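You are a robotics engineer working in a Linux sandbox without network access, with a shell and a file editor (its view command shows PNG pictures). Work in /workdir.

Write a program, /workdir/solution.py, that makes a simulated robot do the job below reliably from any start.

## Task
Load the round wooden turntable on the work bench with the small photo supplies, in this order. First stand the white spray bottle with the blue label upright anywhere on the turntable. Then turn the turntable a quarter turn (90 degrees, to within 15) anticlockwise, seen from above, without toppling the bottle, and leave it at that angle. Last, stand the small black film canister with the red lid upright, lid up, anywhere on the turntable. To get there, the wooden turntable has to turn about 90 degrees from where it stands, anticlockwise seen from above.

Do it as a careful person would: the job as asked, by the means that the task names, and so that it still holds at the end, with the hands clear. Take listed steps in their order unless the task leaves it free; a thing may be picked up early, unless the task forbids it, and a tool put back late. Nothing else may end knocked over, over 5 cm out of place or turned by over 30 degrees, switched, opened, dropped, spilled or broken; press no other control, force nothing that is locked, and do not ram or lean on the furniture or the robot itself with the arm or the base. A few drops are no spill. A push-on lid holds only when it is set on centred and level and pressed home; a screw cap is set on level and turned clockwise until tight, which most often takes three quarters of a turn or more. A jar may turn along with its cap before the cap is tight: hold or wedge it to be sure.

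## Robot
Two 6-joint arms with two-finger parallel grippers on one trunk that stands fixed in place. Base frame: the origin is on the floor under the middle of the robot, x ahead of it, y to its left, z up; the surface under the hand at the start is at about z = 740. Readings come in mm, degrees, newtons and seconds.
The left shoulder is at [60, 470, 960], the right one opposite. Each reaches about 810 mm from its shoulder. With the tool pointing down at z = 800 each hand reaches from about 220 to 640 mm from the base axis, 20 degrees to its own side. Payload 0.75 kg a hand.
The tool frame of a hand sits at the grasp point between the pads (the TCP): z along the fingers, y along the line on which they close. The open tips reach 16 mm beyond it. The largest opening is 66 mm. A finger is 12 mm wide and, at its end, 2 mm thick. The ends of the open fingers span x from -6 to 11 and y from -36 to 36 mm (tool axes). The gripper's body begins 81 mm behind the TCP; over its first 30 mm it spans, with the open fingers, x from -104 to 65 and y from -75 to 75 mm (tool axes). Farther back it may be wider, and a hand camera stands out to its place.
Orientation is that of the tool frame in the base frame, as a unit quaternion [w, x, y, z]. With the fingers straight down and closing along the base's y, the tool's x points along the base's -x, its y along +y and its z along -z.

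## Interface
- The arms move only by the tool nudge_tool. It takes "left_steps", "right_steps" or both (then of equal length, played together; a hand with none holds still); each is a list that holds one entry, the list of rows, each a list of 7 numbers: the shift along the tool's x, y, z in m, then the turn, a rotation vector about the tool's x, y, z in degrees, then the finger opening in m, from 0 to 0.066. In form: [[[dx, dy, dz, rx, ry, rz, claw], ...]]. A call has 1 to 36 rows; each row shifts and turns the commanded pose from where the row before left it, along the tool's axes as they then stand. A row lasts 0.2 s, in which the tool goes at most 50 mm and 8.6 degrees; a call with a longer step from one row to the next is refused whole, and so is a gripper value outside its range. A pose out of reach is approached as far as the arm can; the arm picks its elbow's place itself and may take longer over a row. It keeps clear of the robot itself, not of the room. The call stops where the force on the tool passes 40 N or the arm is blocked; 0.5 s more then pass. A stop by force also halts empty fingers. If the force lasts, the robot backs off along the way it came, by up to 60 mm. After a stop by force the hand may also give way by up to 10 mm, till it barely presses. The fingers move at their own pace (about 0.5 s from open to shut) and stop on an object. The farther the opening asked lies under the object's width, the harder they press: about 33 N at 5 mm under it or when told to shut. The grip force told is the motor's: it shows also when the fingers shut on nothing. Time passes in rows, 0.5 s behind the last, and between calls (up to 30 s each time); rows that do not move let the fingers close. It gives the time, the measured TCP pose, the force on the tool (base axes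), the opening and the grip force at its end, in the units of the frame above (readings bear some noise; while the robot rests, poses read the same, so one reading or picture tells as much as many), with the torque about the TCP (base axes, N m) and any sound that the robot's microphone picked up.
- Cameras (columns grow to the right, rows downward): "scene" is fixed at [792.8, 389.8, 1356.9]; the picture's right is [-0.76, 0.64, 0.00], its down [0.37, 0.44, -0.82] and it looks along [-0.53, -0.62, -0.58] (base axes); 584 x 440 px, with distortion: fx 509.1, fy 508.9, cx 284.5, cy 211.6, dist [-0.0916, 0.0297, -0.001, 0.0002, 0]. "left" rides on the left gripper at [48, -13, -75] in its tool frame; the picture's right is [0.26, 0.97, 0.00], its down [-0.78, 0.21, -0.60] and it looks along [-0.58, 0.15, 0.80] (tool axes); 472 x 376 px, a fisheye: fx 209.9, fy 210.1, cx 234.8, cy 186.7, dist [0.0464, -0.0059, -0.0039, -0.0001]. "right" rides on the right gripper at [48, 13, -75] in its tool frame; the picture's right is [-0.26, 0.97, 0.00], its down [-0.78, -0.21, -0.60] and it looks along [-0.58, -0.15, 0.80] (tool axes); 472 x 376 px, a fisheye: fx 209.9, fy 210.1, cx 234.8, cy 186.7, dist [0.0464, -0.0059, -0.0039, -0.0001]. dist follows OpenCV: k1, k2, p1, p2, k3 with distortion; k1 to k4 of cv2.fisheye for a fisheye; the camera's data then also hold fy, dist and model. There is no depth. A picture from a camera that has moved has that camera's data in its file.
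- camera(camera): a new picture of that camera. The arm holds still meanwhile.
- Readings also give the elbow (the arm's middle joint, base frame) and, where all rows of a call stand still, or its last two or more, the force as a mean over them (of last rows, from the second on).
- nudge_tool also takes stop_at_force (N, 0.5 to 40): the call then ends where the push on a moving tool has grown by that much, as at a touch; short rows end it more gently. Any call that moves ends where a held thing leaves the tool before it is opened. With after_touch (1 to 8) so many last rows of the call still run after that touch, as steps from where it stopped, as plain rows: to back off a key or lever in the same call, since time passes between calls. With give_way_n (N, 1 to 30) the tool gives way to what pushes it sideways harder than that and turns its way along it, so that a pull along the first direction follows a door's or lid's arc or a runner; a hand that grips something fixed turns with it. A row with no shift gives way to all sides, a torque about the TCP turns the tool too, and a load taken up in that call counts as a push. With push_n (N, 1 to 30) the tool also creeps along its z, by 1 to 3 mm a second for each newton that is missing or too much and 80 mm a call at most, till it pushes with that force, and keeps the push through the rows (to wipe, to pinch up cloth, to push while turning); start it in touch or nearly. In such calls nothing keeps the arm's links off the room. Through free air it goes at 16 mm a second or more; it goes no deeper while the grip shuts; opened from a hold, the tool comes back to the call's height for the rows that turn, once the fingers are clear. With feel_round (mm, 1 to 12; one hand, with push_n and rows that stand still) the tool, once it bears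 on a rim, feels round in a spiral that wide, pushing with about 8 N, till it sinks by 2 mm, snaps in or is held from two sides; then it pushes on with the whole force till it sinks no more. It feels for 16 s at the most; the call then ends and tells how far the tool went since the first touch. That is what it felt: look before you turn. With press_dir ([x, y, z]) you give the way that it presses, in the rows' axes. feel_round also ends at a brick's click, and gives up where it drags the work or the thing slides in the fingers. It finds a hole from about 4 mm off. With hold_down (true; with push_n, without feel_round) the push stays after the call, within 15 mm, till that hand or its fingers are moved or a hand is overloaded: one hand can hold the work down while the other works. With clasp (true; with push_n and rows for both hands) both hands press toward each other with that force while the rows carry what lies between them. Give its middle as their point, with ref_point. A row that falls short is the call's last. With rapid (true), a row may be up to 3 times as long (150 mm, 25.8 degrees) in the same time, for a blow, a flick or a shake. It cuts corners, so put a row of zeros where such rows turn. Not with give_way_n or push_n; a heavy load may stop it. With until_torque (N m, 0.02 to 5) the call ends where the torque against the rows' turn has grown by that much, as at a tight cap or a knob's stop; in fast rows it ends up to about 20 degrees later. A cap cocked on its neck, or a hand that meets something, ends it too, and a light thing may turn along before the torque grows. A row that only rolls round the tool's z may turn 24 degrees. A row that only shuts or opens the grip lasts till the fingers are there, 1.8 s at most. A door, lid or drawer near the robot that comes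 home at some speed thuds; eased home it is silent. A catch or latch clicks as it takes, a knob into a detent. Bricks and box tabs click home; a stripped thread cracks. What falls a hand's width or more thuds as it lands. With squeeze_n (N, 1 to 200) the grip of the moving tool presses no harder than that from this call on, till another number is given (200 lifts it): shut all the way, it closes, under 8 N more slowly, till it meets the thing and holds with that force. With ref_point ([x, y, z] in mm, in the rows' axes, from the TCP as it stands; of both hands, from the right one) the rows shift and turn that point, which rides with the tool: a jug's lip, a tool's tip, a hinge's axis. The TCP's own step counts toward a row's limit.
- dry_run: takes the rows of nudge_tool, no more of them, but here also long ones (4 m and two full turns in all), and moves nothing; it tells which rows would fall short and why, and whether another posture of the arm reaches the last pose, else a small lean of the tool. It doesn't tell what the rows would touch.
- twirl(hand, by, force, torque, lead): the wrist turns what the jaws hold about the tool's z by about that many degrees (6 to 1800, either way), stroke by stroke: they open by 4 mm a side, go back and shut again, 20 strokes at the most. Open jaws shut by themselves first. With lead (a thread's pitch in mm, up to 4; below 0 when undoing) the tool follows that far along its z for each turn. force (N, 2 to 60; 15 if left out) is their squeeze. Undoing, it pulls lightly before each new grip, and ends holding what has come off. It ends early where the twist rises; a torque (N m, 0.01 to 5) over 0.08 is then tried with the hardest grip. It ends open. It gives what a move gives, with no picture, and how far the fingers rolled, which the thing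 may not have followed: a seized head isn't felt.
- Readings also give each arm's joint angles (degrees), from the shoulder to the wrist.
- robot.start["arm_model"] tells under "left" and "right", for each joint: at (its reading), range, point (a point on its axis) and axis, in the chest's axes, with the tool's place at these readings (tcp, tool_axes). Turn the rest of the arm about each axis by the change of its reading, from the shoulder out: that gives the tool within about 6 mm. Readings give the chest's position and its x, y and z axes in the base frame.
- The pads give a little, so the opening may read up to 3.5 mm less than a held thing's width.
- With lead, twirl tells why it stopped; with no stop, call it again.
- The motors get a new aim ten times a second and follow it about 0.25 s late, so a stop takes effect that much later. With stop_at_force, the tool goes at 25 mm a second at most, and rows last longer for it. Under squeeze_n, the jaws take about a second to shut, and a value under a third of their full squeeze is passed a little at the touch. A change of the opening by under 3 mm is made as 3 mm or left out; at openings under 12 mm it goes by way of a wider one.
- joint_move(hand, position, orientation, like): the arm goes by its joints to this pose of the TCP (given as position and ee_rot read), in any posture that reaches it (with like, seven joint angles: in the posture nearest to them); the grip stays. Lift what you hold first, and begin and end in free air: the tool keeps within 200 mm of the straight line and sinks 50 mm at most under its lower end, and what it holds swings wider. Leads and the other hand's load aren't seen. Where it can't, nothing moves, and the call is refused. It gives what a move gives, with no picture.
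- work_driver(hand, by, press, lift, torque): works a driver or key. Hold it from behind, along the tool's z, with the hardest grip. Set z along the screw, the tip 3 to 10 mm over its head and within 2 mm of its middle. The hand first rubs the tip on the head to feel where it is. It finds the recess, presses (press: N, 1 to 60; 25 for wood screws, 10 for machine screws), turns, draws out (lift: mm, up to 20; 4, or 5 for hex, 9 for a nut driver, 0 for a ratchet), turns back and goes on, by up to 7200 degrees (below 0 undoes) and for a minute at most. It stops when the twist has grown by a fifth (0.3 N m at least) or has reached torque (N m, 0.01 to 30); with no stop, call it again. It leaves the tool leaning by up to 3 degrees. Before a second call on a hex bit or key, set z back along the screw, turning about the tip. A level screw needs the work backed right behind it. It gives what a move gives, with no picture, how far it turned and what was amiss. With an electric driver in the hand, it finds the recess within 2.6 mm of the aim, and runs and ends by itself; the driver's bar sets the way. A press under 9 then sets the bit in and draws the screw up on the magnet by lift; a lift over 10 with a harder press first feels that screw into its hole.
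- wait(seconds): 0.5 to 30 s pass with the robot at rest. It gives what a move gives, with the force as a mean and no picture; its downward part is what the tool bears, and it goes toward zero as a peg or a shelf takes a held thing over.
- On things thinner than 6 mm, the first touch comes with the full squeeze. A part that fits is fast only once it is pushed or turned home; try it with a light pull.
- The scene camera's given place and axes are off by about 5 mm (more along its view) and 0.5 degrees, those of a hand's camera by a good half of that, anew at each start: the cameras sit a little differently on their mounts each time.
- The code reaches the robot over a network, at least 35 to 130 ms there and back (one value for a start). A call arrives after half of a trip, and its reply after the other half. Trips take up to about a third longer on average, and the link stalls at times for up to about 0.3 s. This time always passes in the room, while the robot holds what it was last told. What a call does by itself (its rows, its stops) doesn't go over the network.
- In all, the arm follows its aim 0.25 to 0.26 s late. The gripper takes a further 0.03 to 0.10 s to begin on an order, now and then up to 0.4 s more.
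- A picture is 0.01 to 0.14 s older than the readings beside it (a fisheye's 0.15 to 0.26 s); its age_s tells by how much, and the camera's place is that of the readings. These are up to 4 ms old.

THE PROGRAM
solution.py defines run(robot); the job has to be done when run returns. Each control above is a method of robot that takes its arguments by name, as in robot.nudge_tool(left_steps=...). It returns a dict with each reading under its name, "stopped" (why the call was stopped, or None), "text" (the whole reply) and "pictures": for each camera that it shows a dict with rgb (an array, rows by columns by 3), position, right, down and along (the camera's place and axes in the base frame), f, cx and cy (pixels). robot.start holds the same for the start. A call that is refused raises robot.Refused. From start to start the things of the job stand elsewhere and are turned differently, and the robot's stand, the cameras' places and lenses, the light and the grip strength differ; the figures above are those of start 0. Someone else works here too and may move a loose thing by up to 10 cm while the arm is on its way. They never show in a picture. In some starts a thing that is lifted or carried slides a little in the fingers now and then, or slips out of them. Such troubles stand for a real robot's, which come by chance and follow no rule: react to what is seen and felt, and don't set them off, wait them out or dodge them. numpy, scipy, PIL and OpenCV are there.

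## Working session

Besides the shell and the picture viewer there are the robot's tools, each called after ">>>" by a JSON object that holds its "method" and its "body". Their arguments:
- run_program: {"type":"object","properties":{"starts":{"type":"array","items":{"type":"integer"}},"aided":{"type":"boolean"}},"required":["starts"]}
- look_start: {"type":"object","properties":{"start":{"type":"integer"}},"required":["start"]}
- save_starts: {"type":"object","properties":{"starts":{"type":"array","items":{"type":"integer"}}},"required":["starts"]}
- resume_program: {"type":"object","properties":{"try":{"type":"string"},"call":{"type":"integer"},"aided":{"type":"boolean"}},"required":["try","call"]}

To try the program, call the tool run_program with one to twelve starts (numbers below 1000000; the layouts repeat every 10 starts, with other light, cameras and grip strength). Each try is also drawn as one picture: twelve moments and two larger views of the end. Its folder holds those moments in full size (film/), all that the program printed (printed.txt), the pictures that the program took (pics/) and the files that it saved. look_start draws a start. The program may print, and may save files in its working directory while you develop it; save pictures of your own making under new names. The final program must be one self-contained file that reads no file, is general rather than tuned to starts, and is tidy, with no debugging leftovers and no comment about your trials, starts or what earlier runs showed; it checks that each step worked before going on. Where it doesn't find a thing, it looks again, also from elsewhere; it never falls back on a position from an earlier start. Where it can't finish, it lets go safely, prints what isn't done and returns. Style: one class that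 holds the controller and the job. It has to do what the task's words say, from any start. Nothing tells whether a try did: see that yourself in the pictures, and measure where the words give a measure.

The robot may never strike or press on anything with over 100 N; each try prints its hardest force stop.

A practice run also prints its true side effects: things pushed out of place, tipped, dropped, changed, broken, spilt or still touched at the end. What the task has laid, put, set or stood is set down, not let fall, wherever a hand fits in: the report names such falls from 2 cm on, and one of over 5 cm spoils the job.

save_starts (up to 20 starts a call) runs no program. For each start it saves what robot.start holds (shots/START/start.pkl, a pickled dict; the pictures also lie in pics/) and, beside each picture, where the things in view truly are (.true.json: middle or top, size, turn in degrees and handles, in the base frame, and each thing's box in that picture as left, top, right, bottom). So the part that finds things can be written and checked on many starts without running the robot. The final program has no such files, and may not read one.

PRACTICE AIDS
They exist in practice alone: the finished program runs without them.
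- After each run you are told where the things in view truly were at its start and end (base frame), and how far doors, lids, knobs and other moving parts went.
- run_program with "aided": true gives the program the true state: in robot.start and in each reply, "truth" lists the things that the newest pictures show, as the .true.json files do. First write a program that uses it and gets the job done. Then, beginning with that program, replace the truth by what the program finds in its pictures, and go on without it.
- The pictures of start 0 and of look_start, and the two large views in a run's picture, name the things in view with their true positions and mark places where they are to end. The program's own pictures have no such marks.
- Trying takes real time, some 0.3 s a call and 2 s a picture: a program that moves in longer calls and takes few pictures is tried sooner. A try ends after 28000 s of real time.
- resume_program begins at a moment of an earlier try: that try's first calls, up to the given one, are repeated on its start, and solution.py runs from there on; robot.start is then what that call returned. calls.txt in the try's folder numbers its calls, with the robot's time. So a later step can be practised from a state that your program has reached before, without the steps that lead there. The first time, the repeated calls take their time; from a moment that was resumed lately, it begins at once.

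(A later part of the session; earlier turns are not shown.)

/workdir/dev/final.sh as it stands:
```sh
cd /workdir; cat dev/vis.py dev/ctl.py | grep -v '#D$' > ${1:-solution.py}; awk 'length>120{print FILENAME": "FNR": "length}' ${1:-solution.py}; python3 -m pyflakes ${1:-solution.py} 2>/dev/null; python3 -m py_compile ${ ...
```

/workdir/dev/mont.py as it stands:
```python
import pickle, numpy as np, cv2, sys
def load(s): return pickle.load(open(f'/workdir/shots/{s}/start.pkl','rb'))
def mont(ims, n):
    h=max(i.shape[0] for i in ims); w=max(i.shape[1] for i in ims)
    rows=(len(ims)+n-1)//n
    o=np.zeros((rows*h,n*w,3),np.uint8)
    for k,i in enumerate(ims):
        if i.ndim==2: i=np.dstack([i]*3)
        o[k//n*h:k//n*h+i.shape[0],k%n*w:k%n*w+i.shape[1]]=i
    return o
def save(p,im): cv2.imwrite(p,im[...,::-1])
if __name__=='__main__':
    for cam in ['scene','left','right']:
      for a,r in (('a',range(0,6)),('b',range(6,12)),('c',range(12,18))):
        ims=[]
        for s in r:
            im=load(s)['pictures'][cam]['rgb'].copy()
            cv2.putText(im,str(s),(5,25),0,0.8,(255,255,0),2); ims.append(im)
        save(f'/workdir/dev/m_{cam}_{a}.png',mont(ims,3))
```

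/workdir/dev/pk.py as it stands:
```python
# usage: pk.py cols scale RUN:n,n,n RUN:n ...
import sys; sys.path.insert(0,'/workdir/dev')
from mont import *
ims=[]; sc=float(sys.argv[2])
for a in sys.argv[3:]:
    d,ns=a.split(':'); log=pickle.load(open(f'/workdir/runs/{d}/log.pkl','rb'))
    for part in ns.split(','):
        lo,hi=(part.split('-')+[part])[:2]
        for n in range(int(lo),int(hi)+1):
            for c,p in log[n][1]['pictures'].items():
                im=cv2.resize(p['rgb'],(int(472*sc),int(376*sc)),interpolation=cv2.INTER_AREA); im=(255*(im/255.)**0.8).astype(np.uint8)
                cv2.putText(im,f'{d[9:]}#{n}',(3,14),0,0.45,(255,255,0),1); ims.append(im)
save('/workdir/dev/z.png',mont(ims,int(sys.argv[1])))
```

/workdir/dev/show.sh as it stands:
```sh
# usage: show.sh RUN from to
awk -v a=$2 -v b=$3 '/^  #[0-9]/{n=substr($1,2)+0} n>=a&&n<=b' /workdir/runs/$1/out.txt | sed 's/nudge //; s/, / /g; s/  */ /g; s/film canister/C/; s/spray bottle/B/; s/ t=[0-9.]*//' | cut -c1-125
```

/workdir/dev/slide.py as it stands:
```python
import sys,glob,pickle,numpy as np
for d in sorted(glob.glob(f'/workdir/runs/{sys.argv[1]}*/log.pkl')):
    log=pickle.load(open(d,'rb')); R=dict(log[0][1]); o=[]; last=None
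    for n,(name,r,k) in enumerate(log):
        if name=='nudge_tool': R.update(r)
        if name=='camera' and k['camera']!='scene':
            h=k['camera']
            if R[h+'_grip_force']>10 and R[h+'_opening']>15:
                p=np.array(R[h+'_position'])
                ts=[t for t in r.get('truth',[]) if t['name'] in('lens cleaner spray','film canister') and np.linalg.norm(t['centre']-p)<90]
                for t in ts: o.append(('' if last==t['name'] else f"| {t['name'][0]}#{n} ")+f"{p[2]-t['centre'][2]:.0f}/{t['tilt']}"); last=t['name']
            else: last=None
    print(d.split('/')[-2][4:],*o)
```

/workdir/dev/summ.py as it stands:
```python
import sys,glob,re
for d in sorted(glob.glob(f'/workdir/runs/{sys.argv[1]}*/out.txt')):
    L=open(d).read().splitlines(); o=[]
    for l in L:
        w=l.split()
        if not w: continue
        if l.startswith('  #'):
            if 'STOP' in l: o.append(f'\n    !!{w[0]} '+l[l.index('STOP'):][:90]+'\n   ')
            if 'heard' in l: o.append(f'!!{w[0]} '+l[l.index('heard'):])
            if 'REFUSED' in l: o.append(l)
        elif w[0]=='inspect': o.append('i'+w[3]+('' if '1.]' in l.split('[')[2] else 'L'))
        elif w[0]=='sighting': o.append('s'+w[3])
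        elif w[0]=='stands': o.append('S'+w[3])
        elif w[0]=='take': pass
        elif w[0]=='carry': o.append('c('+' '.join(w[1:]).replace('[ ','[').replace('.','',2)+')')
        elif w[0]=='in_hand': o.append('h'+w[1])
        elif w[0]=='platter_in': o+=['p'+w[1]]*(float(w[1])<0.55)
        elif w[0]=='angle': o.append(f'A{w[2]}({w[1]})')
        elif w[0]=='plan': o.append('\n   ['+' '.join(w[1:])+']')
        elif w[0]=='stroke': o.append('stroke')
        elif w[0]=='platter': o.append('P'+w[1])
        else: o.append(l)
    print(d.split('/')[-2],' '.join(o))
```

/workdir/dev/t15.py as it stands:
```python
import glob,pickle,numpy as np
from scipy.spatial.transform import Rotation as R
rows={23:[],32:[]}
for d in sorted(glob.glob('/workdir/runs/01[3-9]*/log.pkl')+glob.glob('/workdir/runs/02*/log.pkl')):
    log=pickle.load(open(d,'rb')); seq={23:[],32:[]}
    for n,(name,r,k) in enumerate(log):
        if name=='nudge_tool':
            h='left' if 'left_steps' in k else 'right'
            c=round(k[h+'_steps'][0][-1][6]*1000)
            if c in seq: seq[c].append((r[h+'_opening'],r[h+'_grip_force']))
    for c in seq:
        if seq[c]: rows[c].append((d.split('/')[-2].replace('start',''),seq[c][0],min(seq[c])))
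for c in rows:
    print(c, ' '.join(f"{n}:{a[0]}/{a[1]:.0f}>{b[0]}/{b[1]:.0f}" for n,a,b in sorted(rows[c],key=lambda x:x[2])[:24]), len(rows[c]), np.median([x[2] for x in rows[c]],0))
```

>>> {"method": "run_program", "body": {"starts": [146,152,153,154,155,156,157,158,159,160,161,163], "aided": true}}

```text
start 146: the program ran to its end; ended at 132 s after 98 calls; force stops 0; side effects: none; picture: runs/021_start146/film.png
truly, at the start (base frame, mm): lens cleaner spray middle [613.0, -49.0, 801.0], turned -53.0 degrees; turntable platter top [477.0, -265.0, 773.0], turned -135.0 degrees; wooden turntable middle [477.0, -265.0, 763.0], turned to -0.0 degrees (shut 0.0, open 360.0); film canister middle [363.0, -505.0, 765.0], turned -135.0 degrees; film canister lid middle [363.0, -505.0, 791.0], turned -135.0 degrees; wide-angle lens front cap middle [318.0, -646.0, 841.0], turned -115.0 degrees; wide-angle lens focus ring middle [318.0, -646.0, 804.0], turned to 0.0 degrees (shut 0.0, open 120.0); wide-angle lens middle [318.0, -646.0, 792.0], turned -115.0 degrees; clear uv filter middle [488.0, -566.0, 743.0], turned -125.0 degrees; rear lens cap middle [318.0, -646.0, 747.0], turned -115.0 degrees
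truly, at the end (base frame, mm): lens cleaner spray middle [486.0, -293.0, 834.0], turned 2.0 degrees; turntable platter top [477.0, -265.0, 773.0], turned -46.0 degrees; wooden turntable middle [477.0, -265.0, 763.0], turned to 88.9 degrees (shut 0.0, open 360.0); film canister middle [376.0, -293.0, 798.0], turned -104.0 degrees; lens cleaner pump head middle [486.0, -293.0, 908.0], slid to -0.0 (shut 0.0, open 5.0); film canister lid middle [376.0, -293.0, 824.0], turned -104.0 degrees; wide-angle lens front cap middle [318.0, -646.0, 841.0], turned -115.0 degrees; wide-angle lens focus ring middle [318.0, -646.0, 804.0], turned to 0.0 degrees (shut 0.0, open 120.0); wide-angle lens middle [318.0, -646.0, 792.0], turned -115.0 degrees; clear uv filter middle [488.0, -566.0, 743.0], turned -125.0 degrees; rear lens cap middle [318.0, -646.0, 747.0], turned -115.0 degrees; reportage lens front cap middle [334.0, -758.0, 829.0], turned -127.0 degrees; reportage lens focus ring middle [334.0, -758.0, 799.0], turned to 0.0 degrees (shut 0.0, open 120.0); ultra-wide lens front cap middle [219.0, -742.0, 799.0], turned -160.0 degrees; reportage lens middle [334.0, -758.0, 786.0], turned -127.0 degrees; ultra-wide lens middle [219.0, -742.0, 771.0], turned -160.0 degrees
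truly, parts that move: wooden turntable turns from 0 (shut) to 360 (open) degrees: -0 at the start, -3.7 to 89.9 on the way, 88.9 at the end; wide-angle lens focus ring turns from 0 (shut) to 120 (open) degrees: 0 at the start, 0 to 0 on the way, 0 at the end; lens cleaner pump head slides from 0 (shut) to 5 (open) mm: -0 at the start, -0 to -0 on the way, -0 at the end; grey filter case lid turns from 0 (shut) to 125 (open) degrees: -0 at the start, -0 to -0 on the way, -0 at the end; reportage lens focus ring turns from 0 (shut) to 120 (open) degrees: 0 at the start, 0 to 0 on the way, 0 at the end; ultra-wide lens focus ring turns from 0 (shut) to 120 (open) degrees: 0 at the start, 0 to 0 on the way, 0 at the end; wide-angle lens focus switch slides from 0 (shut) to 5 (open) mm: 0 at the start, 0 to 0 on the way, 0 at the end

start 152: the program ran to its end; ended at 134 s after 97 calls; force stops 0; side effects: none; picture: runs/021_start152/film.png
truly, at the start (base frame, mm): lens cleaner spray middle [592.0, 420.0, 801.0], turned -170.0 degrees; turntable platter top [575.0, 150.0, 773.0], turned -90.0 degrees; wooden turntable middle [575.0, 150.0, 763.0], turned to -0.0 degrees (shut 0.0, open 360.0); film canister middle [580.0, -155.0, 765.0], turned -90.0 degrees; lens cleaner pump head middle [592.0, 420.0, 875.0], slid to -0.0 (shut 0.0, open 5.0); film canister lid middle [580.0, -155.0, 791.0], turned -90.0 degrees; dust brush middle [550.0, 600.0, 756.0], turned -90.0 degrees
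truly, at the end (base frame, mm): lens cleaner spray middle [607.0, 149.0, 834.0], turned -113.0 degrees; turntable platter top [575.0, 150.0, 773.0], turned -3.0 degrees; wooden turntable middle [575.0, 150.0, 763.0], turned to 87.3 degrees (shut 0.0, open 360.0); film canister middle [498.0, 81.0, 798.0], turned -95.0 degrees; dust brush middle [550.0, 600.0, 756.0], turned -90.0 degrees; lens cleaner pump head middle [607.0, 149.0, 908.0], slid to -0.0 (shut 0.0, open 5.0); film canister lid middle [498.0, 81.0, 824.0], turned -95.0 degrees
truly, parts that move: wooden turntable turns from 0 (shut) to 360 (open) degrees: -0 at the start, -0 to 88.1 on the way, 87.3 at the end; lens cleaner pump head slides from 0 (shut) to 5 (open) mm: -0 at the start, -0 to -0 on the way, -0 at the end; grey filter case lid turns from 0 (shut) to 125 (open) degrees: -0 at the start, -0 to -0 on the way, -0 at the end; wide-angle lens focus ring turns from 0 (shut) to 120 (open) degrees: 0 at the start, 0 to 0 on the way, 0 at the end; reportage lens focus ring turns from 0 (shut) to 120 (open) degrees: 0 at the start, 0 to 0 on the way, 0 at the end; ultra-wide lens focus ring turns from 0 (shut) to 120 (open) degrees: 0 at the start, 0 to 0 on the way, 0 at the end; ultra-wide lens aperture ring turns from 0 (shut) to 51 (open) degrees: 0 at the start, 0 to 0 on the way, 0 at the end; wide-angle lens focus switch slides from 0 (shut) to 5 (open) mm: 0 at the start, 0 to 0 on the way, 0 at the end

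start 153: the program ran to its end; ended at 157 s after 101 calls; force stops 0; side effects: none; picture: runs/021_start153/film.png
truly, at the start (base frame, mm): lens cleaner spray middle [346.0, 307.0, 801.0], turned 81.0 degrees; turntable platter top [548.0, -17.0, 773.0], turned -45.0 degrees; wooden turntable middle [548.0, -17.0, 763.0], turned to -0.0 degrees (shut 0.0, open 360.0); film canister middle [685.0, -147.0, 765.0], turned -45.0 degrees; lens cleaner pump head middle [346.0, 307.0, 875.0], slid to -0.0 (shut 0.0, open 5.0); dust brush middle [212.0, 283.0, 756.0], turned -45.0 degrees; lens cloth middle [542.0, 328.0, 743.0], its own corners [[416.0, 314.0, 744.0], [555.0, 202.0, 743.0], [668.0, 340.0, 745.0], [529.0, 454.0, 743.0]], 100% lying open; drying dish middle [375.0, 474.0, 761.0], turned -45.0 degrees; film canister lid middle [685.0, -147.0, 791.0], turned -45.0 degrees
truly, at the end (base frame, mm): lens cleaner spray middle [544.0, -20.0, 834.0], turned -168.0 degrees; turntable platter top [548.0, -17.0, 773.0], turned 43.0 degrees; wooden turntable middle [548.0, -17.0, 763.0], turned to 88.4 degrees (shut 0.0, open 360.0); film canister middle [502.0, -110.0, 798.0], turned 7.0 degrees; drying dish middle [375.0, 474.0, 761.0], turned -45.0 degrees; dust brush middle [212.0, 283.0, 756.0], turned -45.0 degrees; silica gel jar lid middle [502.0, 615.0, 840.0], turned -30.0 degrees; lens cloth middle [542.0, 328.0, 743.0], its own corners [[416.0, 314.0, 744.0], [555.0, 202.0, 743.0], [668.0, 340.0, 745.0], [529.0, 454.0, 743.0]], 100% lying open; silica gel jar middle [502.0, 615.0, 792.0], turned -30.0 degrees; film canister lid middle [502.0, -110.0, 824.0], turned 7.0 degrees; lens cleaner pump head middle [544.0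, -20.0, 908.0], slid to -0.0 (shut 0.0, open 5.0)
truly, parts that move: wooden turntable turns from 0 (shut) to 360 (open) degrees: -0 at the start, -1 to 89.6 on the way, 88.4 at the end; lens cleaner pump head slides from 0 (shut) to 5 (open) mm: -0 at the start, -0 to -0 on the way, -0 at the end; grey filter case lid turns from 0 (shut) to 125 (open) degrees: -0 at the start, -0 to -0 on the way, -0 at the end; wide-angle lens focus ring turns from 0 (shut) to 120 (open) degrees: 0 at the start, 0 to 0 on the way, 0 at the end; wide-angle lens focus switch slides from 0 (shut) to 5 (open) mm: 0 at the start, 0 to 0 on the way, 0 at the end

start 154: the program ran to its end; ended at 153 s after 117 calls; force stops 0; side effects: none; picture: runs/021_start154/film.png
truly, at the start (base frame, mm): lens cleaner spray middle [628.0, 420.0, 801.0], turned 126.0 degrees; turntable platter top [525.0, 50.0, 773.0], turned -90.0 degrees; wooden turntable middle [525.0, 50.0, 763.0], turned to -0.0 degrees (shut 0.0, open 360.0); film canister middle [590.0, -200.0, 765.0], turned -90.0 degrees; film canister lid middle [590.0, -200.0, 791.0], turned -90.0 degrees
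truly, at the end (base frame, mm): lens cleaner spray middle [547.0, 45.0, 834.0], turned 178.0 degrees; turntable platter top [525.0, 50.0, 773.0], turned -1.0 degrees; wooden turntable middle [525.0, 50.0, 763.0], turned to 88.8 degrees (shut 0.0, open 360.0); film canister middle [456.0, -17.0, 798.0], turned -68.0 degrees; dust brush middle [500.0, 500.0, 756.0], turned -90.0 degrees; wide-angle lens front cap middle [682.0, -332.0, 841.0], turned -70.0 degrees; wide-angle lens focus ring middle [682.0, -332.0, 804.0], turned to 0.0 degrees (shut 0.0, open 120.0); ultra-wide lens front cap middle [680.0, -470.0, 799.0], turned -115.0 degrees; wide-angle lens middle [682.0, -332.0, 792.0], turned -70.0 degrees; ultra-wide lens focus ring middle [680.0, -470.0, 787.0], turned to 0.0 degrees (shut 0.0, open 120.0); lens cleaner pump head middle [547.0, 45.0, 908.0], slid to -0.0 (shut 0.0, open 5.0); ultra-wide lens middle [680.0, -470.0, 771.0], turned -115.0 degrees; ultra-wide lens aperture ring middle [680.0, -470.0, 760.0], turned to 0.0 degrees (shut 0.0, open 51.0); film canister lid middle [456.0, -17.0, 824.0], turned -68.0 degrees
truly, parts that move: wooden turntable turns from 0 (shut) to 360 (open) degrees: -0 at the start, -1.9 to 88.8 on the way, 88.8 at the end; wide-angle lens focus ring turns from 0 (shut) to 120 (open) degrees: 0 at the start, 0 to 0 on the way, 0 at the end; ultra-wide lens focus ring turns from 0 (shut) to 120 (open) degrees: 0 at the start, 0 to 0 on the way, 0 at the end; ultra-wide lens aperture ring turns from 0 (shut) to 51 (open) degrees: 0 at the start, 0 to 0 on the way, 0 at the end; lens cleaner pump head slides from 0 (shut) to 5 (open) mm: -0 at the start, -0 to -0 on the way, -0 at the end; grey filter case lid turns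 from 0 (shut) to 125 (open) degrees: -0 at the start, -0 to -0 on the way, -0 at the end; reportage lens focus ring turns from 0 (shut) to 120 (open) degrees: 0 at the start, 0 to 0 on the way, 0 at the end; wide-angle lens focus switch slides from 0 (shut) to 5 (open) mm: 0 at the start, 0 to 0 on the way, 0 at the end

start 155: the program ran to its end; ended at 136 s after 101 calls; force stops 0; side effects: none; picture: runs/021_start155/film.png
truly, at the start (base frame, mm): lens cleaner spray middle [479.0, 327.0, 801.0], turned -69.0 degrees; turntable platter top [525.0, 100.0, 773.0], turned -90.0 degrees; wooden turntable middle [525.0, 100.0, 763.0], turned to -0.0 degrees (shut 0.0, open 360.0); film canister middle [502.0, -150.0, 765.0], turned -90.0 degrees; lens cleaner pump head middle [479.0, 327.0, 875.0], slid to -0.0 (shut 0.0, open 5.0); film canister lid middle [502.0, -150.0, 791.0], turned -90.0 degrees; dust brush middle [500.0, 550.0, 756.0], turned -90.0 degrees; wide-angle lens front cap middle [682.0, -282.0, 841.0], turned -70.0 degrees; wide-angle lens focus ring middle [682.0, -282.0, 804.0], turned to 0.0 degrees (shut 0.0, open 120.0); wide-angle lens middle [682.0, -282.0, 792.0], turned -70.0 degrees
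truly, at the end (base frame, mm): lens cleaner spray middle [534.0, 106.0, 834.0], turned 5.0 degrees; turntable platter top [525.0, 100.0, 773.0], turned 3.0 degrees; wooden turntable middle [525.0, 100.0, 763.0], turned to 93.1 degrees (shut 0.0, open 360.0); film canister middle [464.0, 39.0, 798.0], turned -65.0 degrees; dust brush middle [500.0, 550.0, 756.0], turned -90.0 degrees; lens cleaner pump head middle [534.0, 106.0, 908.0], slid to -0.0 (shut 0.0, open 5.0); wide-angle lens front cap middle [682.0, -282.0, 841.0], turned -70.0 degrees; ultra-wide lens front cap middle [680.0, -420.0, 799.0], turned -115.0 degrees; ultra-wide lens focus ring middle [680.0, -420.0, 787.0], turned to 0.0 degrees (shut 0.0, open 120.0); wide-angle lens focus ring middle [682.0, -282.0, 804.0], turned to 0.0 degrees (shut 0.0, open 120.0); ultra-wide lens middle [680.0, -420.0, 771.0], turned -115.0 degrees; film canister lid middle [464.0, 39.0, 824.0], turned -65.0 degrees; wide-angle lens middle [682.0, -282.0, 792.0], turned -70.0 degrees; ultra-wide lens aperture ring middle [680.0, -420.0, 760.0], turned to 0.0 degrees (shut 0.0, open 51.0); rear lens cap middle [680.0, -420.0, 747.0], turned -115.0 degrees
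truly, parts that move: wooden turntable turns from 0 (shut) to 360 (open) degrees: -0 at the start, -1.6 to 93.7 on the way, 93.1 at the end; lens cleaner pump head slides from 0 (shut) to 5 (open) mm: -0 at the start, -0 to -0 on the way, -0 at the end; wide-angle lens focus ring turns from 0 (shut) to 120 (open) degrees: 0 at the start, 0 to 0 on the way, 0 at the end; ultra-wide lens focus ring turns from 0 (shut) to 120 (open) degrees: 0 at the start, 0 to 0 on the way, 0 at the end; ultra-wide lens aperture ring turns from 0 (shut) to 51 (open) degrees: 0 at the start, 0 to 0 on the way, 0 at the end; grey filter case lid turns from 0 (shut) to 125 (open) degrees: -0 at the start, -0 to -0 on the way, -0 at the end; reportage lens focus ring turns from 0 (shut) to 120 (open) degrees: 0 at the start, 0 to 0 on the way, 0 at the end; wide-angle lens focus switch slides from 0 (shut) to 5 (open) mm: 0 at the start, 0 to 0 on the way, 0 at the end

start 156: the program ran to its end; ended at 131 s after 98 calls; force stops 0; side effects: none; picture: runs/021_start156/film.png
truly, at the start (base frame, mm): lens cleaner spray middle [613.0, -49.0, 801.0], turned -53.0 degrees; turntable platter top [477.0, -265.0, 773.0], turned -135.0 degrees; wooden turntable middle [477.0, -265.0, 763.0], turned to -0.0 degrees (shut 0.0, open 360.0); film canister middle [363.0, -505.0, 765.0], turned -135.0 degrees; film canister lid middle [363.0, -505.0, 791.0], turned -135.0 degrees; lens cleaner pump head middle [613.0, -49.0, 875.0], slid to -0.0 (shut 0.0, open 5.0); wide-angle lens front cap middle [318.0, -646.0, 841.0], turned -115.0 degrees; wide-angle lens focus ring middle [318.0, -646.0, 804.0], turned to 0.0 degrees (shut 0.0, open 120.0); clear uv filter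 middle [488.0, -566.0, 743.0], turned -125.0 degrees; wide-angle lens middle [318.0, -646.0, 792.0], turned -115.0 degrees; rear lens cap middle [318.0, -646.0, 747.0], turned -115.0 degrees
truly, at the end (base frame, mm): lens cleaner spray middle [504.0, -294.0, 834.0], turned 41.0 degrees; turntable platter top [477.0, -265.0, 773.0], turned -48.0 degrees; wooden turntable middle [477.0, -265.0, 763.0], turned to 86.6 degrees (shut 0.0, open 360.0); film canister middle [381.0, -301.0, 798.0], turned -100.0 degrees; film canister lid middle [381.0, -301.0, 824.0], turned -100.0 degrees; lens cleaner pump head middle [504.0, -294.0, 908.0], slid to -0.0 (shut 0.0, open 5.0); wide-angle lens front cap middle [318.0, -646.0, 841.0], turned -115.0 degrees; wide-angle lens focus switch middle [328.0, -611.0, 778.0], slid to 0.0 (shut 0.0, open 5.0); wide-angle lens focus ring middle [318.0, -646.0, 804.0], turned to 0.0 degrees (shut 0.0, open 120.0); wide-angle lens middle [318.0, -646.0, 792.0], turned -115.0 degrees; clear uv filter middle [488.0, -566.0, 743.0], turned -125.0 degrees; rear lens cap middle [318.0, -646.0, 747.0], turned -115.0 degrees; reportage lens front cap middle [334.0, -758.0, 829.0], turned -127.0 degrees; reportage lens focus ring middle [334.0, -758.0, 799.0], turned to 0.0 degrees (shut 0.0, open 120.0); ultra-wide lens front cap middle [219.0, -742.0, 799.0], turned -160.0 degrees; reportage lens middle [334.0, -758.0, 786.0], turned -127.0 degrees
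truly, parts that move: wooden turntable turns from 0 (shut) to 360 (open) degrees: -0 at the start, -1.6 to 86.8 on the way, 86.6 at the end; lens cleaner pump head slides from 0 (shut) to 5 (open) mm: -0 at the start, -0 to -0 on the way, -0 at the end; wide-angle lens focus ring turns from 0 (shut) to 120 (open) degrees: 0 at the start, 0 to 0 on the way, 0 at the end; grey filter case lid turns from 0 (shut) to 125 (open) degrees: -0 at the start, -0 to -0 on the way, -0 at the end; reportage lens focus ring turns from 0 (shut) to 120 (open) degrees: 0 at the start, 0 to 0 on the way, 0 at the end; ultra-wide lens focus ring turns from 0 (shut) to 120 (open) degrees: 0 at the start, 0 to 0 on the way, 0 at the end; ultra-wide lens aperture ring turns from 0 (shut) to 51 (open) degrees: 0 at the start, 0 to 0 on the way, 0 at the end; wide-angle lens focus switch slides from 0 (shut) to 5 (open) mm: 0 at the start, 0 to 0 on the way, 0 at the end

start 157: the program ran to its end; ended at 141 s after 98 calls; force stops 0; side effects: none; picture: runs/021_start157/film.png
truly, at the start (base frame, mm): lens cleaner spray middle [414.0, 458.0, 801.0], turned -73.0 degrees; turntable platter top [525.0, 100.0, 773.0], turned -90.0 degrees; wooden turntable middle [525.0, 100.0, 763.0], turned to -0.0 degrees (shut 0.0, open 360.0); film canister middle [530.0, -97.0, 765.0], turned -90.0 degrees; lens cleaner pump head middle [414.0, 458.0, 875.0], slid to -0.0 (shut 0.0, open 5.0); film canister lid middle [530.0, -97.0, 791.0], turned -90.0 degrees; dust brush middle [500.0, 550.0, 756.0], turned -90.0 degrees
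truly, at the end (base frame, mm): lens cleaner spray middle [548.0, 100.0, 834.0], turned -56.0 degrees; turntable platter top [525.0, 100.0, 773.0], turned -2.0 degrees; wooden turntable middle [525.0, 100.0, 763.0], turned to 87.8 degrees (shut 0.0, open 360.0); film canister middle [463.0, 38.0, 798.0], turned -128.0 degrees; dust brush middle [500.0, 550.0, 756.0], turned -90.0 degrees; lens cleaner pump head middle [548.0, 100.0, 908.0], slid to -0.0 (shut 0.0, open 5.0); wide-angle lens front cap middle [682.0, -282.0, 841.0], turned -70.0 degrees; ultra-wide lens front cap middle [680.0, -420.0, 799.0], turned -115.0 degrees; ultra-wide lens focus ring middle [680.0, -420.0, 787.0], turned to 0.0 degrees (shut 0.0, open 120.0); wide-angle lens focus ring middle [682.0, -282.0, 804.0], turned to 0.0 degrees (shut 0.0, open 120.0); ultra-wide lens middle [680.0, -420.0, 771.0], turned -115.0 degrees; film canister lid middle [463.0, 38.0, 824.0], turned -128.0 degrees; wide-angle lens middle [682.0, -282.0, 792.0], turned -70.0 degrees; ultra-wide lens aperture ring middle [680.0, -420.0, 760.0], turned to 0.0 degrees (shut 0.0, open 51.0); rear lens cap middle [680.0, -420.0, 747.0], turned -115.0 degrees
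truly, parts that move: wooden turntable turns from 0 (shut) to 360 (open) degrees: -0 at the start, -0.9 to 88.2 on the way, 87.8 at the end; lens cleaner pump head slides from 0 (shut) to 5 (open) mm: -0 at the start, -0 to -0 on the way, -0 at the end; wide-angle lens focus ring turns from 0 (shut) to 120 (open) degrees: 0 at the start, 0 to 0 on the way, 0 at the end; grey filter case lid turns from 0 (shut) to 125 (open) degrees: -0 at the start, -0 to -0 on the way, -0 at the end; reportage lens focus ring turns from 0 (shut) to 120 (open) degrees: 0 at the start, 0 to 0 on the way, 0 at the end; wide-angle lens focus switch slides from 0 (shut) to 5 (open) mm: 0 at the start, 0 to 0 on the way, 0 at the end; ultra-wide lens focus ring turns from 0 (shut) to 120 (open) degrees: 0 at the start, 0 to 0 on the way, 0 at the end; ultra-wide lens aperture ring turns from 0 (shut) to 51 (open) degrees: 0 at the start, 0 to 0 on the way, 0 at the end

start 158: the program ran to its end; ended at 133 s after 98 calls; force stops 0; side effects: none; picture: runs/021_start158/film.png
truly, at the start (base frame, mm): lens cleaner spray middle [621.0, 424.0, 801.0], turned 78.0 degrees; turntable platter top [525.0, 50.0, 773.0], turned -90.0 degrees; wooden turntable middle [525.0, 50.0, 763.0], turned to -0.0 degrees (shut 0.0, open 360.0); film canister middle [633.0, -200.0, 765.0], turned -90.0 degrees; film canister lid middle [633.0, -200.0, 791.0], turned -90.0 degrees
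truly, at the end (base frame, mm): lens cleaner spray middle [546.0, 46.0, 834.0], turned 124.0 degrees; turntable platter top [525.0, 50.0, 773.0], turned -3.0 degrees; wooden turntable middle [525.0, 50.0, 763.0], turned to 87.0 degrees (shut 0.0, open 360.0); film canister middle [466.0, -18.0, 798.0], turned -65.0 degrees; dust brush middle [500.0, 500.0, 756.0], turned -90.0 degrees; wide-angle lens front cap middle [682.0, -332.0, 841.0], turned -70.0 degrees; wide-angle lens focus ring middle [682.0, -332.0, 804.0], turned to 0.0 degrees (shut 0.0, open 120.0); ultra-wide lens front cap middle [680.0, -470.0, 799.0], turned -115.0 degrees; wide-angle lens middle [682.0, -332.0, 792.0], turned -70.0 degrees; ultra-wide lens focus ring middle [680.0, -470.0, 787.0], turned to 0.0 degrees (shut 0.0, open 120.0); lens cleaner pump head middle [546.0, 46.0, 908.0], slid to -0.0 (shut 0.0, open 5.0); ultra-wide lens middle [680.0, -470.0, 771.0], turned -115.0 degrees; ultra-wide lens aperture ring middle [680.0, -470.0, 760.0], turned to 0.0 degrees (shut 0.0, open 51.0); film canister lid middle [466.0, -18.0, 824.0], turned -65.0 degrees
truly, parts that move: wooden turntable turns from 0 (shut) to 360 (open) degrees: -0 at the start, -0 to 87.2 on the way, 87 at the end; wide-angle lens focus ring turns from 0 (shut) to 120 (open) degrees: 0 at the start, 0 to 0 on the way, 0 at the end; ultra-wide lens focus ring turns from 0 (shut) to 120 (open) degrees: 0 at the start, 0 to 0 on the way, 0 at the end; lens cleaner pump head slides from 0 (shut) to 5 (open) mm: -0 at the start, -0 to -0 on the way, -0 at the end; grey filter case lid turns from 0 (shut) to 125 (open) degrees: -0 at the start, -0 to -0 on the way, -0 at the end; reportage lens focus ring turns from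 0 (shut) to 120 (open) degrees: 0 at the start, 0 to 0 on the way, 0 at the end; wide-angle lens focus switch slides from 0 (shut) to 5 (open) mm: 0 at the start, 0 to 0 on the way, 0 at the end; ultra-wide lens aperture ring turns from 0 (shut) to 51 (open) degrees: 0 at the start, 0 to 0 on the way, 0 at the end

start 159: the program ran to its end; ended at 151 s after 105 calls; force stops 1, the hardest at 40 N; side effects: none; picture: runs/021_start159/film.png
truly, at the start (base frame, mm): lens cleaner spray middle [387.0, 157.0, 801.0], turned 33.0 degrees; turntable platter top [548.0, -18.0, 773.0], turned -45.0 degrees; wooden turntable middle [548.0, -18.0, 763.0], turned to -0.0 degrees (shut 0.0, open 360.0); film canister middle [703.0, -165.0, 765.0], turned -45.0 degrees; lens cleaner pump head middle [387.0, 157.0, 875.0], slid to -0.0 (shut 0.0, open 5.0); dust brush middle [212.0, 283.0, 756.0], turned -45.0 degrees; film canister lid middle [703.0, -165.0, 791.0], turned -45.0 degrees; lens cloth middle [542.0, 327.0, 743.0], its own corners [[417.0, 314.0, 744.0], [555.0, 202.0, 743.0], [668.0, 340.0, 745.0], [529.0, 454.0, 743.0]], 100% lying open
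truly, at the end (base frame, mm): lens cleaner spray middle [584.0, -29.0, 834.0], turned 141.0 degrees; turntable platter top [548.0, -18.0, 773.0], turned 44.0 degrees; wooden turntable middle [548.0, -18.0, 763.0], turned to 88.6 degrees (shut 0.0, open 360.0); film canister middle [484.0, -92.0, 798.0], turned -19.0 degrees; drying dish middle [375.0, 474.0, 761.0], turned -45.0 degrees; dust brush middle [212.0, 283.0, 756.0], turned -45.0 degrees; silica gel jar lid middle [502.0, 615.0, 840.0], turned -30.0 degrees; lens cloth middle [542.0, 327.0, 743.0], its own corners [[417.0, 314.0, 744.0], [555.0, 202.0, 743.0], [668.0, 340.0, 745.0], [529.0, 454.0, 743.0]], 100% lying open; silica gel jar middle [502.0, 615.0, 792.0], turned -30.0 degrees; film canister lid middle [484.0, -92.0, 824.0], turned -19.0 degrees
truly, parts that move: wooden turntable turns from 0 (shut) to 360 (open) degrees: -0 at the start, -0.9 to 89.8 on the way, 88.6 at the end; lens cleaner pump head slides from 0 (shut) to 5 (open) mm: -0 at the start, -0 to -0 on the way, -0 at the end; grey filter case lid turns from 0 (shut) to 125 (open) degrees: -0 at the start, -0 to -0 on the way, -0 at the end; wide-angle lens focus ring turns from 0 (shut) to 120 (open) degrees: 0 at the start, 0 to 0 on the way, 0 at the end; ultra-wide lens focus ring turns from 0 (shut) to 120 (open) degrees: 0 at the start, 0 to 0 on the way, 0 at the end; reportage lens focus ring turns from 0 (shut) to 120 (open) degrees: 0 at the start, 0 to 0 on the way, 0 at the end; wide-angle lens focus switch slides from 0 (shut) to 5 (open) mm: 0 at the start, 0 to 0 on the way, 0 at the end

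start 160: the program ran to its end; ended at 170 s after 98 calls; force stops 0; side effects: none; picture: runs/021_start160/film.png
truly, at the start (base frame, mm): lens cleaner spray middle [661.0, -131.0, 801.0], turned -32.0 degrees; turntable platter top [477.0, -265.0, 773.0], turned -135.0 degrees; wooden turntable middle [477.0, -265.0, 763.0], turned to -0.0 degrees (shut 0.0, open 360.0); film canister middle [261.0, -489.0, 765.0], turned -135.0 degrees; film canister lid middle [261.0, -489.0, 791.0], turned -135.0 degrees; wide-angle lens front cap middle [318.0, -646.0, 841.0], turned -115.0 degrees; wide-angle lens focus ring middle [318.0, -646.0, 804.0], turned to 0.0 degrees (shut 0.0, open 120.0); wide-angle lens middle [318.0, -646.0, 792.0], turned -115.0 degrees; rear lens cap middle [318.0, -646.0, 747.0], turned -115.0 degrees; clear uv filter middle [488.0, -566.0, 743.0], turned -125.0 degrees; lens cleaner pump head middle [661.0, -131.0, 875.0], slid to -0.0 (shut 0.0, open 5.0); reportage lens front cap middle [334.0, -758.0, 829.0], turned -127.0 degrees; ultra-wide lens front cap middle [219.0, -742.0, 799.0], turned -160.0 degrees; reportage lens focus ring middle [334.0, -758.0, 799.0], turned to 0.0 degrees (shut 0.0, open 120.0); ultra-wide lens focus ring middle [219.0, -742.0, 787.0], turned to 0.0 degrees (shut 0.0, open 120.0); reportage lens middle [334.0, -758.0, 786.0], turned -127.0 degrees
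truly, at the end (base frame, mm): lens cleaner spray middle [503.0, -284.0, 834.0], turned 26.0 degrees; turntable platter top [477.0, -265.0, 773.0], turned -44.0 degrees; wooden turntable middle [477.0, -265.0, 763.0], turned to 91.2 degrees (shut 0.0, open 360.0); film canister middle [445.0, -373.0, 798.0], turned 156.0 degrees; film canister lid middle [445.0, -373.0, 824.0], turned 156.0 degrees; lens cleaner pump head middle [503.0, -284.0, 908.0], slid to -0.0 (shut 0.0, open 5.0); wide-angle lens front cap middle [318.0, -646.0, 841.0], turned -115.0 degrees; wide-angle lens focus switch middle [328.0, -611.0, 778.0], slid to 0.0 (shut 0.0, open 5.0); wide-angle lens focus ring middle [318.0, -646.0, 804.0], turned to 0.0 degrees (shut 0.0, open 120.0); wide-angle lens middle [318.0, -646.0, 792.0], turned -115.0 degrees; clear uv filter middle [488.0, -566.0, 743.0], turned -125.0 degrees; rear lens cap middle [318.0, -646.0, 747.0], turned -115.0 degrees; reportage lens front cap middle [334.0, -758.0, 829.0], turned -127.0 degrees; reportage lens focus ring middle [334.0, -758.0, 799.0], turned to 0.0 degrees (shut 0.0, open 120.0); ultra-wide lens front cap middle [219.0, -742.0, 799.0], turned -160.0 degrees; reportage lens middle [334.0, -758.0, 786.0], turned -127.0 degrees
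truly, parts that move: wooden turntable turns from 0 (shut) to 360 (open) degrees: -0 at the start, -3.1 to 91.2 on the way, 91.2 at the end; wide-angle lens focus ring turns from 0 (shut) to 120 (open) degrees: 0 at the start, 0 to 0 on the way, 0 at the end; lens cleaner pump head slides from 0 (shut) to 5 (open) mm: -0 at the start, -0 to -0 on the way, -0 at the end; reportage lens focus ring turns from 0 (shut) to 120 (open) degrees: 0 at the start, 0 to 0 on the way, 0 at the end; ultra-wide lens focus ring turns from 0 (shut) to 120 (open) degrees: 0 at the start, 0 to 0 on the way, 0 at the end; grey filter case lid turns from 0 (shut) to 125 (open) degrees: -0 at the start, -0 to -0 on the way, -0 at the end; wide-angle lens focus switch slides from 0 (shut) to 5 (open) mm: 0 at the start, 0 to 0 on the way, 0 at the end; ultra-wide lens aperture ring turns from 0 (shut) to 51 (open) degrees: 0 at the start, 0 to 0 on the way, 0 at the end

start 161: the program ran to its end; ended at 168 s after 120 calls; force stops 0; side effects: none; picture: runs/021_start161/film.png
truly, at the start (base frame, mm): lens cleaner spray middle [655.0, -112.0, 801.0], turned 24.0 degrees; turntable platter top [477.0, -194.0, 773.0], turned -135.0 degrees; wooden turntable middle [477.0, -195.0, 763.0], turned to -0.0 degrees (shut 0.0, open 360.0); film canister middle [327.0, -352.0, 765.0], turned -135.0 degrees; film canister lid middle [327.0, -352.0, 791.0], turned -135.0 degrees; lens cleaner pump head middle [655.0, -112.0, 875.0], slid to -0.0 (shut 0.0, open 5.0); wide-angle lens front cap middle [318.0, -576.0, 841.0], turned -115.0 degrees; wide-angle lens focus ring middle [318.0, -576.0, 804.0], turned to 0.0 degrees (shut 0.0, open 120.0); wide-angle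 lens middle [318.0, -576.0, 792.0], turned -115.0 degrees; clear uv filter middle [488.0, -495.0, 743.0], turned -125.0 degrees; rear lens cap middle [318.0, -576.0, 747.0], turned -115.0 degrees; grey filter case lid middle [643.0, -487.0, 756.0], turned to -0.0 degrees (shut 0.0, open 125.0); reportage lens front cap middle [334.0, -687.0, 829.0], turned -127.0 degrees
truly, at the end (base frame, mm): lens cleaner spray middle [504.0, -240.0, 834.0], turned 128.0 degrees; turntable platter top [477.0, -194.0, 773.0], turned -45.0 degrees; wooden turntable middle [477.0, -194.0, 763.0], turned to 89.6 degrees (shut 0.0, open 360.0); film canister middle [381.0, -250.0, 798.0], turned -139.0 degrees; film canister lid middle [381.0, -250.0, 824.0], turned -139.0 degrees; wide-angle lens front cap middle [318.0, -576.0, 841.0], turned -115.0 degrees; lens cleaner pump head middle [504.0, -240.0, 908.0], slid to -0.0 (shut 0.0, open 5.0); wide-angle lens focus ring middle [318.0, -576.0, 804.0], turned to 0.0 degrees (shut 0.0, open 120.0); wide-angle lens middle [318.0, -576.0, 792.0], turned -115.0 degrees; rear lens cap middle [318.0, -576.0, 747.0], turned -115.0 degrees; clear uv filter middle [488.0, -495.0, 743.0], turned -125.0 degrees; reportage lens front cap middle [334.0, -687.0, 829.0], turned -127.0 degrees; reportage lens focus ring middle [334.0, -687.0, 799.0], turned to 0.0 degrees (shut 0.0, open 120.0); ultra-wide lens front cap middle [219.0, -672.0, 799.0], turned -160.0 degrees; reportage lens middle [334.0, -687.0, 786.0], turned -127.0 degrees; ultra-wide lens focus ring middle [219.0, -672.0, 787.0], turned to 0.0 degrees (shut 0.0, open 120.0)
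truly, parts that move: wooden turntable turns from 0 (shut) to 360 (open) degrees: -0 at the start, -1 to 89.6 on the way, 89.6 at the end; lens cleaner pump head slides from 0 (shut) to 5 (open) mm: -0 at the start, -0 to -0 on the way, -0 at the end; wide-angle lens focus ring turns from 0 (shut) to 120 (open) degrees: 0 at the start, 0 to 0 on the way, 0 at the end; grey filter case lid turns from 0 (shut) to 125 (open) degrees: -0 at the start, -0 to -0 on the way, -0 at the end; reportage lens focus ring turns from 0 (shut) to 120 (open) degrees: 0 at the start, 0 to 0 on the way, 0 at the end; ultra-wide lens focus ring turns from 0 (shut) to 120 (open) degrees: 0 at the start, 0 to 0 on the way, 0 at the end; wide-angle lens focus switch slides from 0 (shut) to 5 (open) mm: 0 at the start, 0 to 0 on the way, 0 at the end

start 163: the program ran to its end; ended at 145 s after 98 calls; force stops 0; side effects: none; picture: runs/021_start163/film.png
truly, at the start (base frame, mm): lens cleaner spray middle [346.0, 307.0, 801.0], turned 81.0 degrees; turntable platter top [548.0, -18.0, 773.0], turned -45.0 degrees; wooden turntable middle [548.0, -18.0, 763.0], turned to -0.0 degrees (shut 0.0, open 360.0); film canister middle [684.0, -147.0, 765.0], turned -45.0 degrees; lens cleaner pump head middle [346.0, 307.0, 875.0], slid to -0.0 (shut 0.0, open 5.0); dust brush middle [212.0, 283.0, 756.0], turned -45.0 degrees; film canister lid middle [684.0, -147.0, 791.0], turned -45.0 degrees; lens cloth middle [542.0, 327.0, 743.0], its own corners [[417.0, 314.0, 744.0], [555.0, 202.0, 743.0], [668.0, 340.0, 745.0], [529.0, 454.0, 743.0]], 100% lying open
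truly, at the end (base frame, mm): lens cleaner spray middle [543.0, -48.0, 834.0], turned -172.0 degrees; turntable platter top [548.0, -18.0, 773.0], turned 42.0 degrees; wooden turntable middle [548.0, -18.0, 763.0], turned to 86.7 degrees (shut 0.0, open 360.0); film canister middle [499.0, -109.0, 798.0], turned -24.0 degrees; drying dish middle [375.0, 474.0, 761.0], turned -45.0 degrees; dust brush middle [212.0, 283.0, 756.0], turned -45.0 degrees; silica gel jar lid middle [502.0, 615.0, 840.0], turned -30.0 degrees; lens cloth middle [542.0, 327.0, 743.0], its own corners [[417.0, 314.0, 744.0], [555.0, 202.0, 743.0], [668.0, 340.0, 745.0], [529.0, 454.0, 743.0]], 100% lying open; silica gel jar middle [502.0, 615.0, 792.0], turned -30.0 degrees; film canister lid middle [499.0, -109.0, 824.0], turned -24.0 degrees; lens cleaner pump head middle [543.0, -48.0, 908.0], slid to -0.0 (shut 0.0, open 5.0)
truly, parts that move: wooden turntable turns from 0 (shut) to 360 (open) degrees: -0 at the start, -1.1 to 86.9 on the way, 86.7 at the end; lens cleaner pump head slides from 0 (shut) to 5 (open) mm: -0 at the start, -0 to -0 on the way, -0 at the end; grey filter case lid turns from 0 (shut) to 125 (open) degrees: -0 at the start, -0 to -0 on the way, -0 at the end; wide-angle lens focus ring turns from 0 (shut) to 120 (open) degrees: 0 at the start, 0 to 0 on the way, 0 at the end; wide-angle lens focus switch slides from 0 (shut) to 5 (open) mm: 0 at the start, 0 to 0 on the way, 0 at the end
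```

```bash
cd /workdir; cp dev/ctl.py dev/ctl_v7.py; cp dev/vis.py dev/vis_v7.py; sh dev/final.sh; python3 dev/slide.py 021; grep "STOP\|REFUSED\|heard" runs/021*/out.txt | cut -c1-250; n=$(grep STOP runs/021_start159/out.txt | head -1 | sed 's/ *#\([0-9]*\).*/\1/'); sh dev/show.sh 021_start159 $((n-5)) $((n+6)); python3 dev/t15.py | head -1 | tr ' ' '\n' | grep 021 | tr '\n' ' '
```

```text
start146 | l#17 -3/0 -3/2 -4/2 3/3 5/1 | f#70 6/0 4/1 4/1 5/3 6/0
start152 | l#17 21/0 20/2 20/2 19/0 20/1 | f#72 11/1 11/2 12/3 11/3 11/3
start153 | l#18 3/1 2/2 2/2 8/5 7/3 | f#75 25/0 25/3 25/3 27/2 27/0
start154 | l#17 20/2 20/2 19/2 20/1 21/1 | f#90 9/0 10/2 9/2 9/2 9/1
start155 | l#17 1/0 0/2 0/2 -2/3 -1/2 | f#72 -0/0 -1/2 -1/2 -0/1 -1/2
start156 | l#18 -1/0 -2/2 -2/3 2/2 3/0 | f#70 10/0 8/1 7/1 8/1 9/0
start157 | l#15 8/1 8/3 8/3 12/2 12/1 | f#72 10/1 10/2 11/2 10/1 9/2
start158 | l#16 17/0 17/2 17/2 16/1 17/0 | f#72 9/3 9/4 9/4 9/2 9/2
start159 | l#17 -4/0 -6/1 -5/1 -10/4 -10/5 | f#76 15/0 17/2 16/3 14/0 13/2
start160 | l#17 4/0 4/2 4/2 0/3 0/1 | f#71 4/0 5/2 8/3 7/2
start161 | l#22 30/0 28/2 26/1 34/3 34/3 | f#94 7/1 7/1 7/1 6/3 6/2
start163 | l#16 -2/0 -3/2 -3/2 2/5 2/4 | f#73 26/0 27/2 28/3 | l#79 32/0 | f#79 27/1 | l#88 -10/0 | f#88 27/1
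runs/021_start159/out.txt:  #22 nudge r n=24 t=29.6 [391.8, 165.2, 868.0] F[-15, -32, 1] op 35.3/20 j[-13, 41, 18] STOP stopped in row 4 (right hand): the force on the tool passed its limit at 40 N (the readings are from after the stop); the commande
 #17 cam right B[391 155 801]/0 T-0.0 C[703 -165 765]/0
 #18 r n=7 [387.8 166.3 821.1] F[-2 -4 -11] op 35.3/20 j[-15 36 21]
 #19 cam right B[387 150 827]/1 T-0.0 C[703 -165 765]/0
in_hand 0.93/58
 #20 r n=4 [388.2 167.4 855.7] F[-2 -3 -10] op 35.3/20 j[-14 41 19]
 #21 cam right B[387 151 861]/1 T-0.0 C[703 -165 765]/0
in_hand 0.89/58
 #22 r n=24 [391.8 165.2 868.0] F[-15 -32 1] op 35.3/20 j[-13 41 18] STOP stopped in row 4 (right hand): the force on the too
 #23 r n=24 [534.0 -48.5 874.1] F[19 13 -7] op 35.3/20 j[44 38 -66]
 #24 cam right B[534 -63 884]/4 T-0.0 C[703 -165 765]/0
in_hand 0.80/58
 #25 r n=9 [535.4 -46.4 869.3] F[3 2 5] op 35.3/20 j[49 36 -72]
 #26 r n=8 [536.2 -46.5 841.0] F[5 2 4] op 35.3/20 j[53 33 -77]
 #27 r n=1 [535.7 -46.8 836.4] F[-2 -2 4] op 35.3/20 j[53 33 -77]
 #28 r n=1 [536.2 -46.4 835.8] F[4 3 4] op 35.3/20 j[54 33 -77]
```

```bash
cd /workdir; python3 dev/summ.py 021_start161 | tr -s ' '; sh dev/show.sh 021_start161 13 23; python3 dev/pk.py 4 0.7 021_start161:14-22 >/dev/null
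```

```text
021_start161 s0.73 
 [right 40 0 66 66.0 2.3] i0.65 i0.62L 
 [right 60 20 82 66.0 10.4] i0.69 i0.52L i0.62 i0.64 c([-12 -28] 29 24 0.8) h0.83/82 h0.85/82 h0.75/82 i0.54 i0.55L A0.0(0.85) stroke A81.0(0.81) stroke A90.0(0.8) S i0.77 s0.77 
 [right 30 40 34 66.0 2.8] i0.79 i0.85 i0.84 c([-79 -53] 29 24 0.8) h0.74/34 h0.77/32 h0.92/32 i0.71 A90.0(0.76) S i0.75 S i0.65 i0.65L Done.
 #13 r n=8 [613.9 -206.9 997.3] F[-2 0 4] op 65.9/0 j[65 31 -80]
 #14 r n=4 [612.4 -205.6 933.9] F[2 1 5] op 65.9/0 j[82 28 -99]
 #15 cam right B[655 -112 801]/0 T-0.0 C[327 -352 765]/0
inspect B 0.69 [ 671.2 -113. 808. ] [-0. -0. 1.] [-4.6 4.6]
inspect B 0.52 [699.6 -70.9 761.7] [0.6 0.8 0. ] [-6.3 4. ]
 #16 r n=6 [622.2 -168.2 850.5] F[-13 -8 7] op 65.9/0 j[98 25 -114]
 #17 cam right B[655 -112 801]/0 T-0.0 C[327 -352 765]/0
inspect B 0.62 [ 682.7 -110.6 818.1] [-0. -0. 1.] [-3.5 5.1]
 #18 r n=4 [655.6 -139.7 839.8] F[-16 -8 6] op 65.9/0 j[85 24 -99]
 #19 cam right B[655 -112 801]/0 T-0.0 C[327 -352 765]/0
inspect B 0.64 [ 671.8 -118.6 821. ] [ 0. -0. 1.] [-0.5 -0.3]
 #20 r n=4 [671.6 -119.2 830.9] F[-18 -8 9] op 65.9/0 j[76 23 -88]
take [0.2 0.6 0.6] [0.2 0.6 0.6]
 #21 r n=1 [672.1 -118.7 830.5] F[-10 -5 7] op 37.0/25 j[76 23 -89]
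carry [-12. -28.] 29 24 0.8
 #22 cam right B[655 -112 801]/0 T-0.0 C[327 -352 765]/0
 #23 r n=6 [669.0 -119.4 841.7] F[0 0 -11] op 37.0/26 j[63 25 -75]
```

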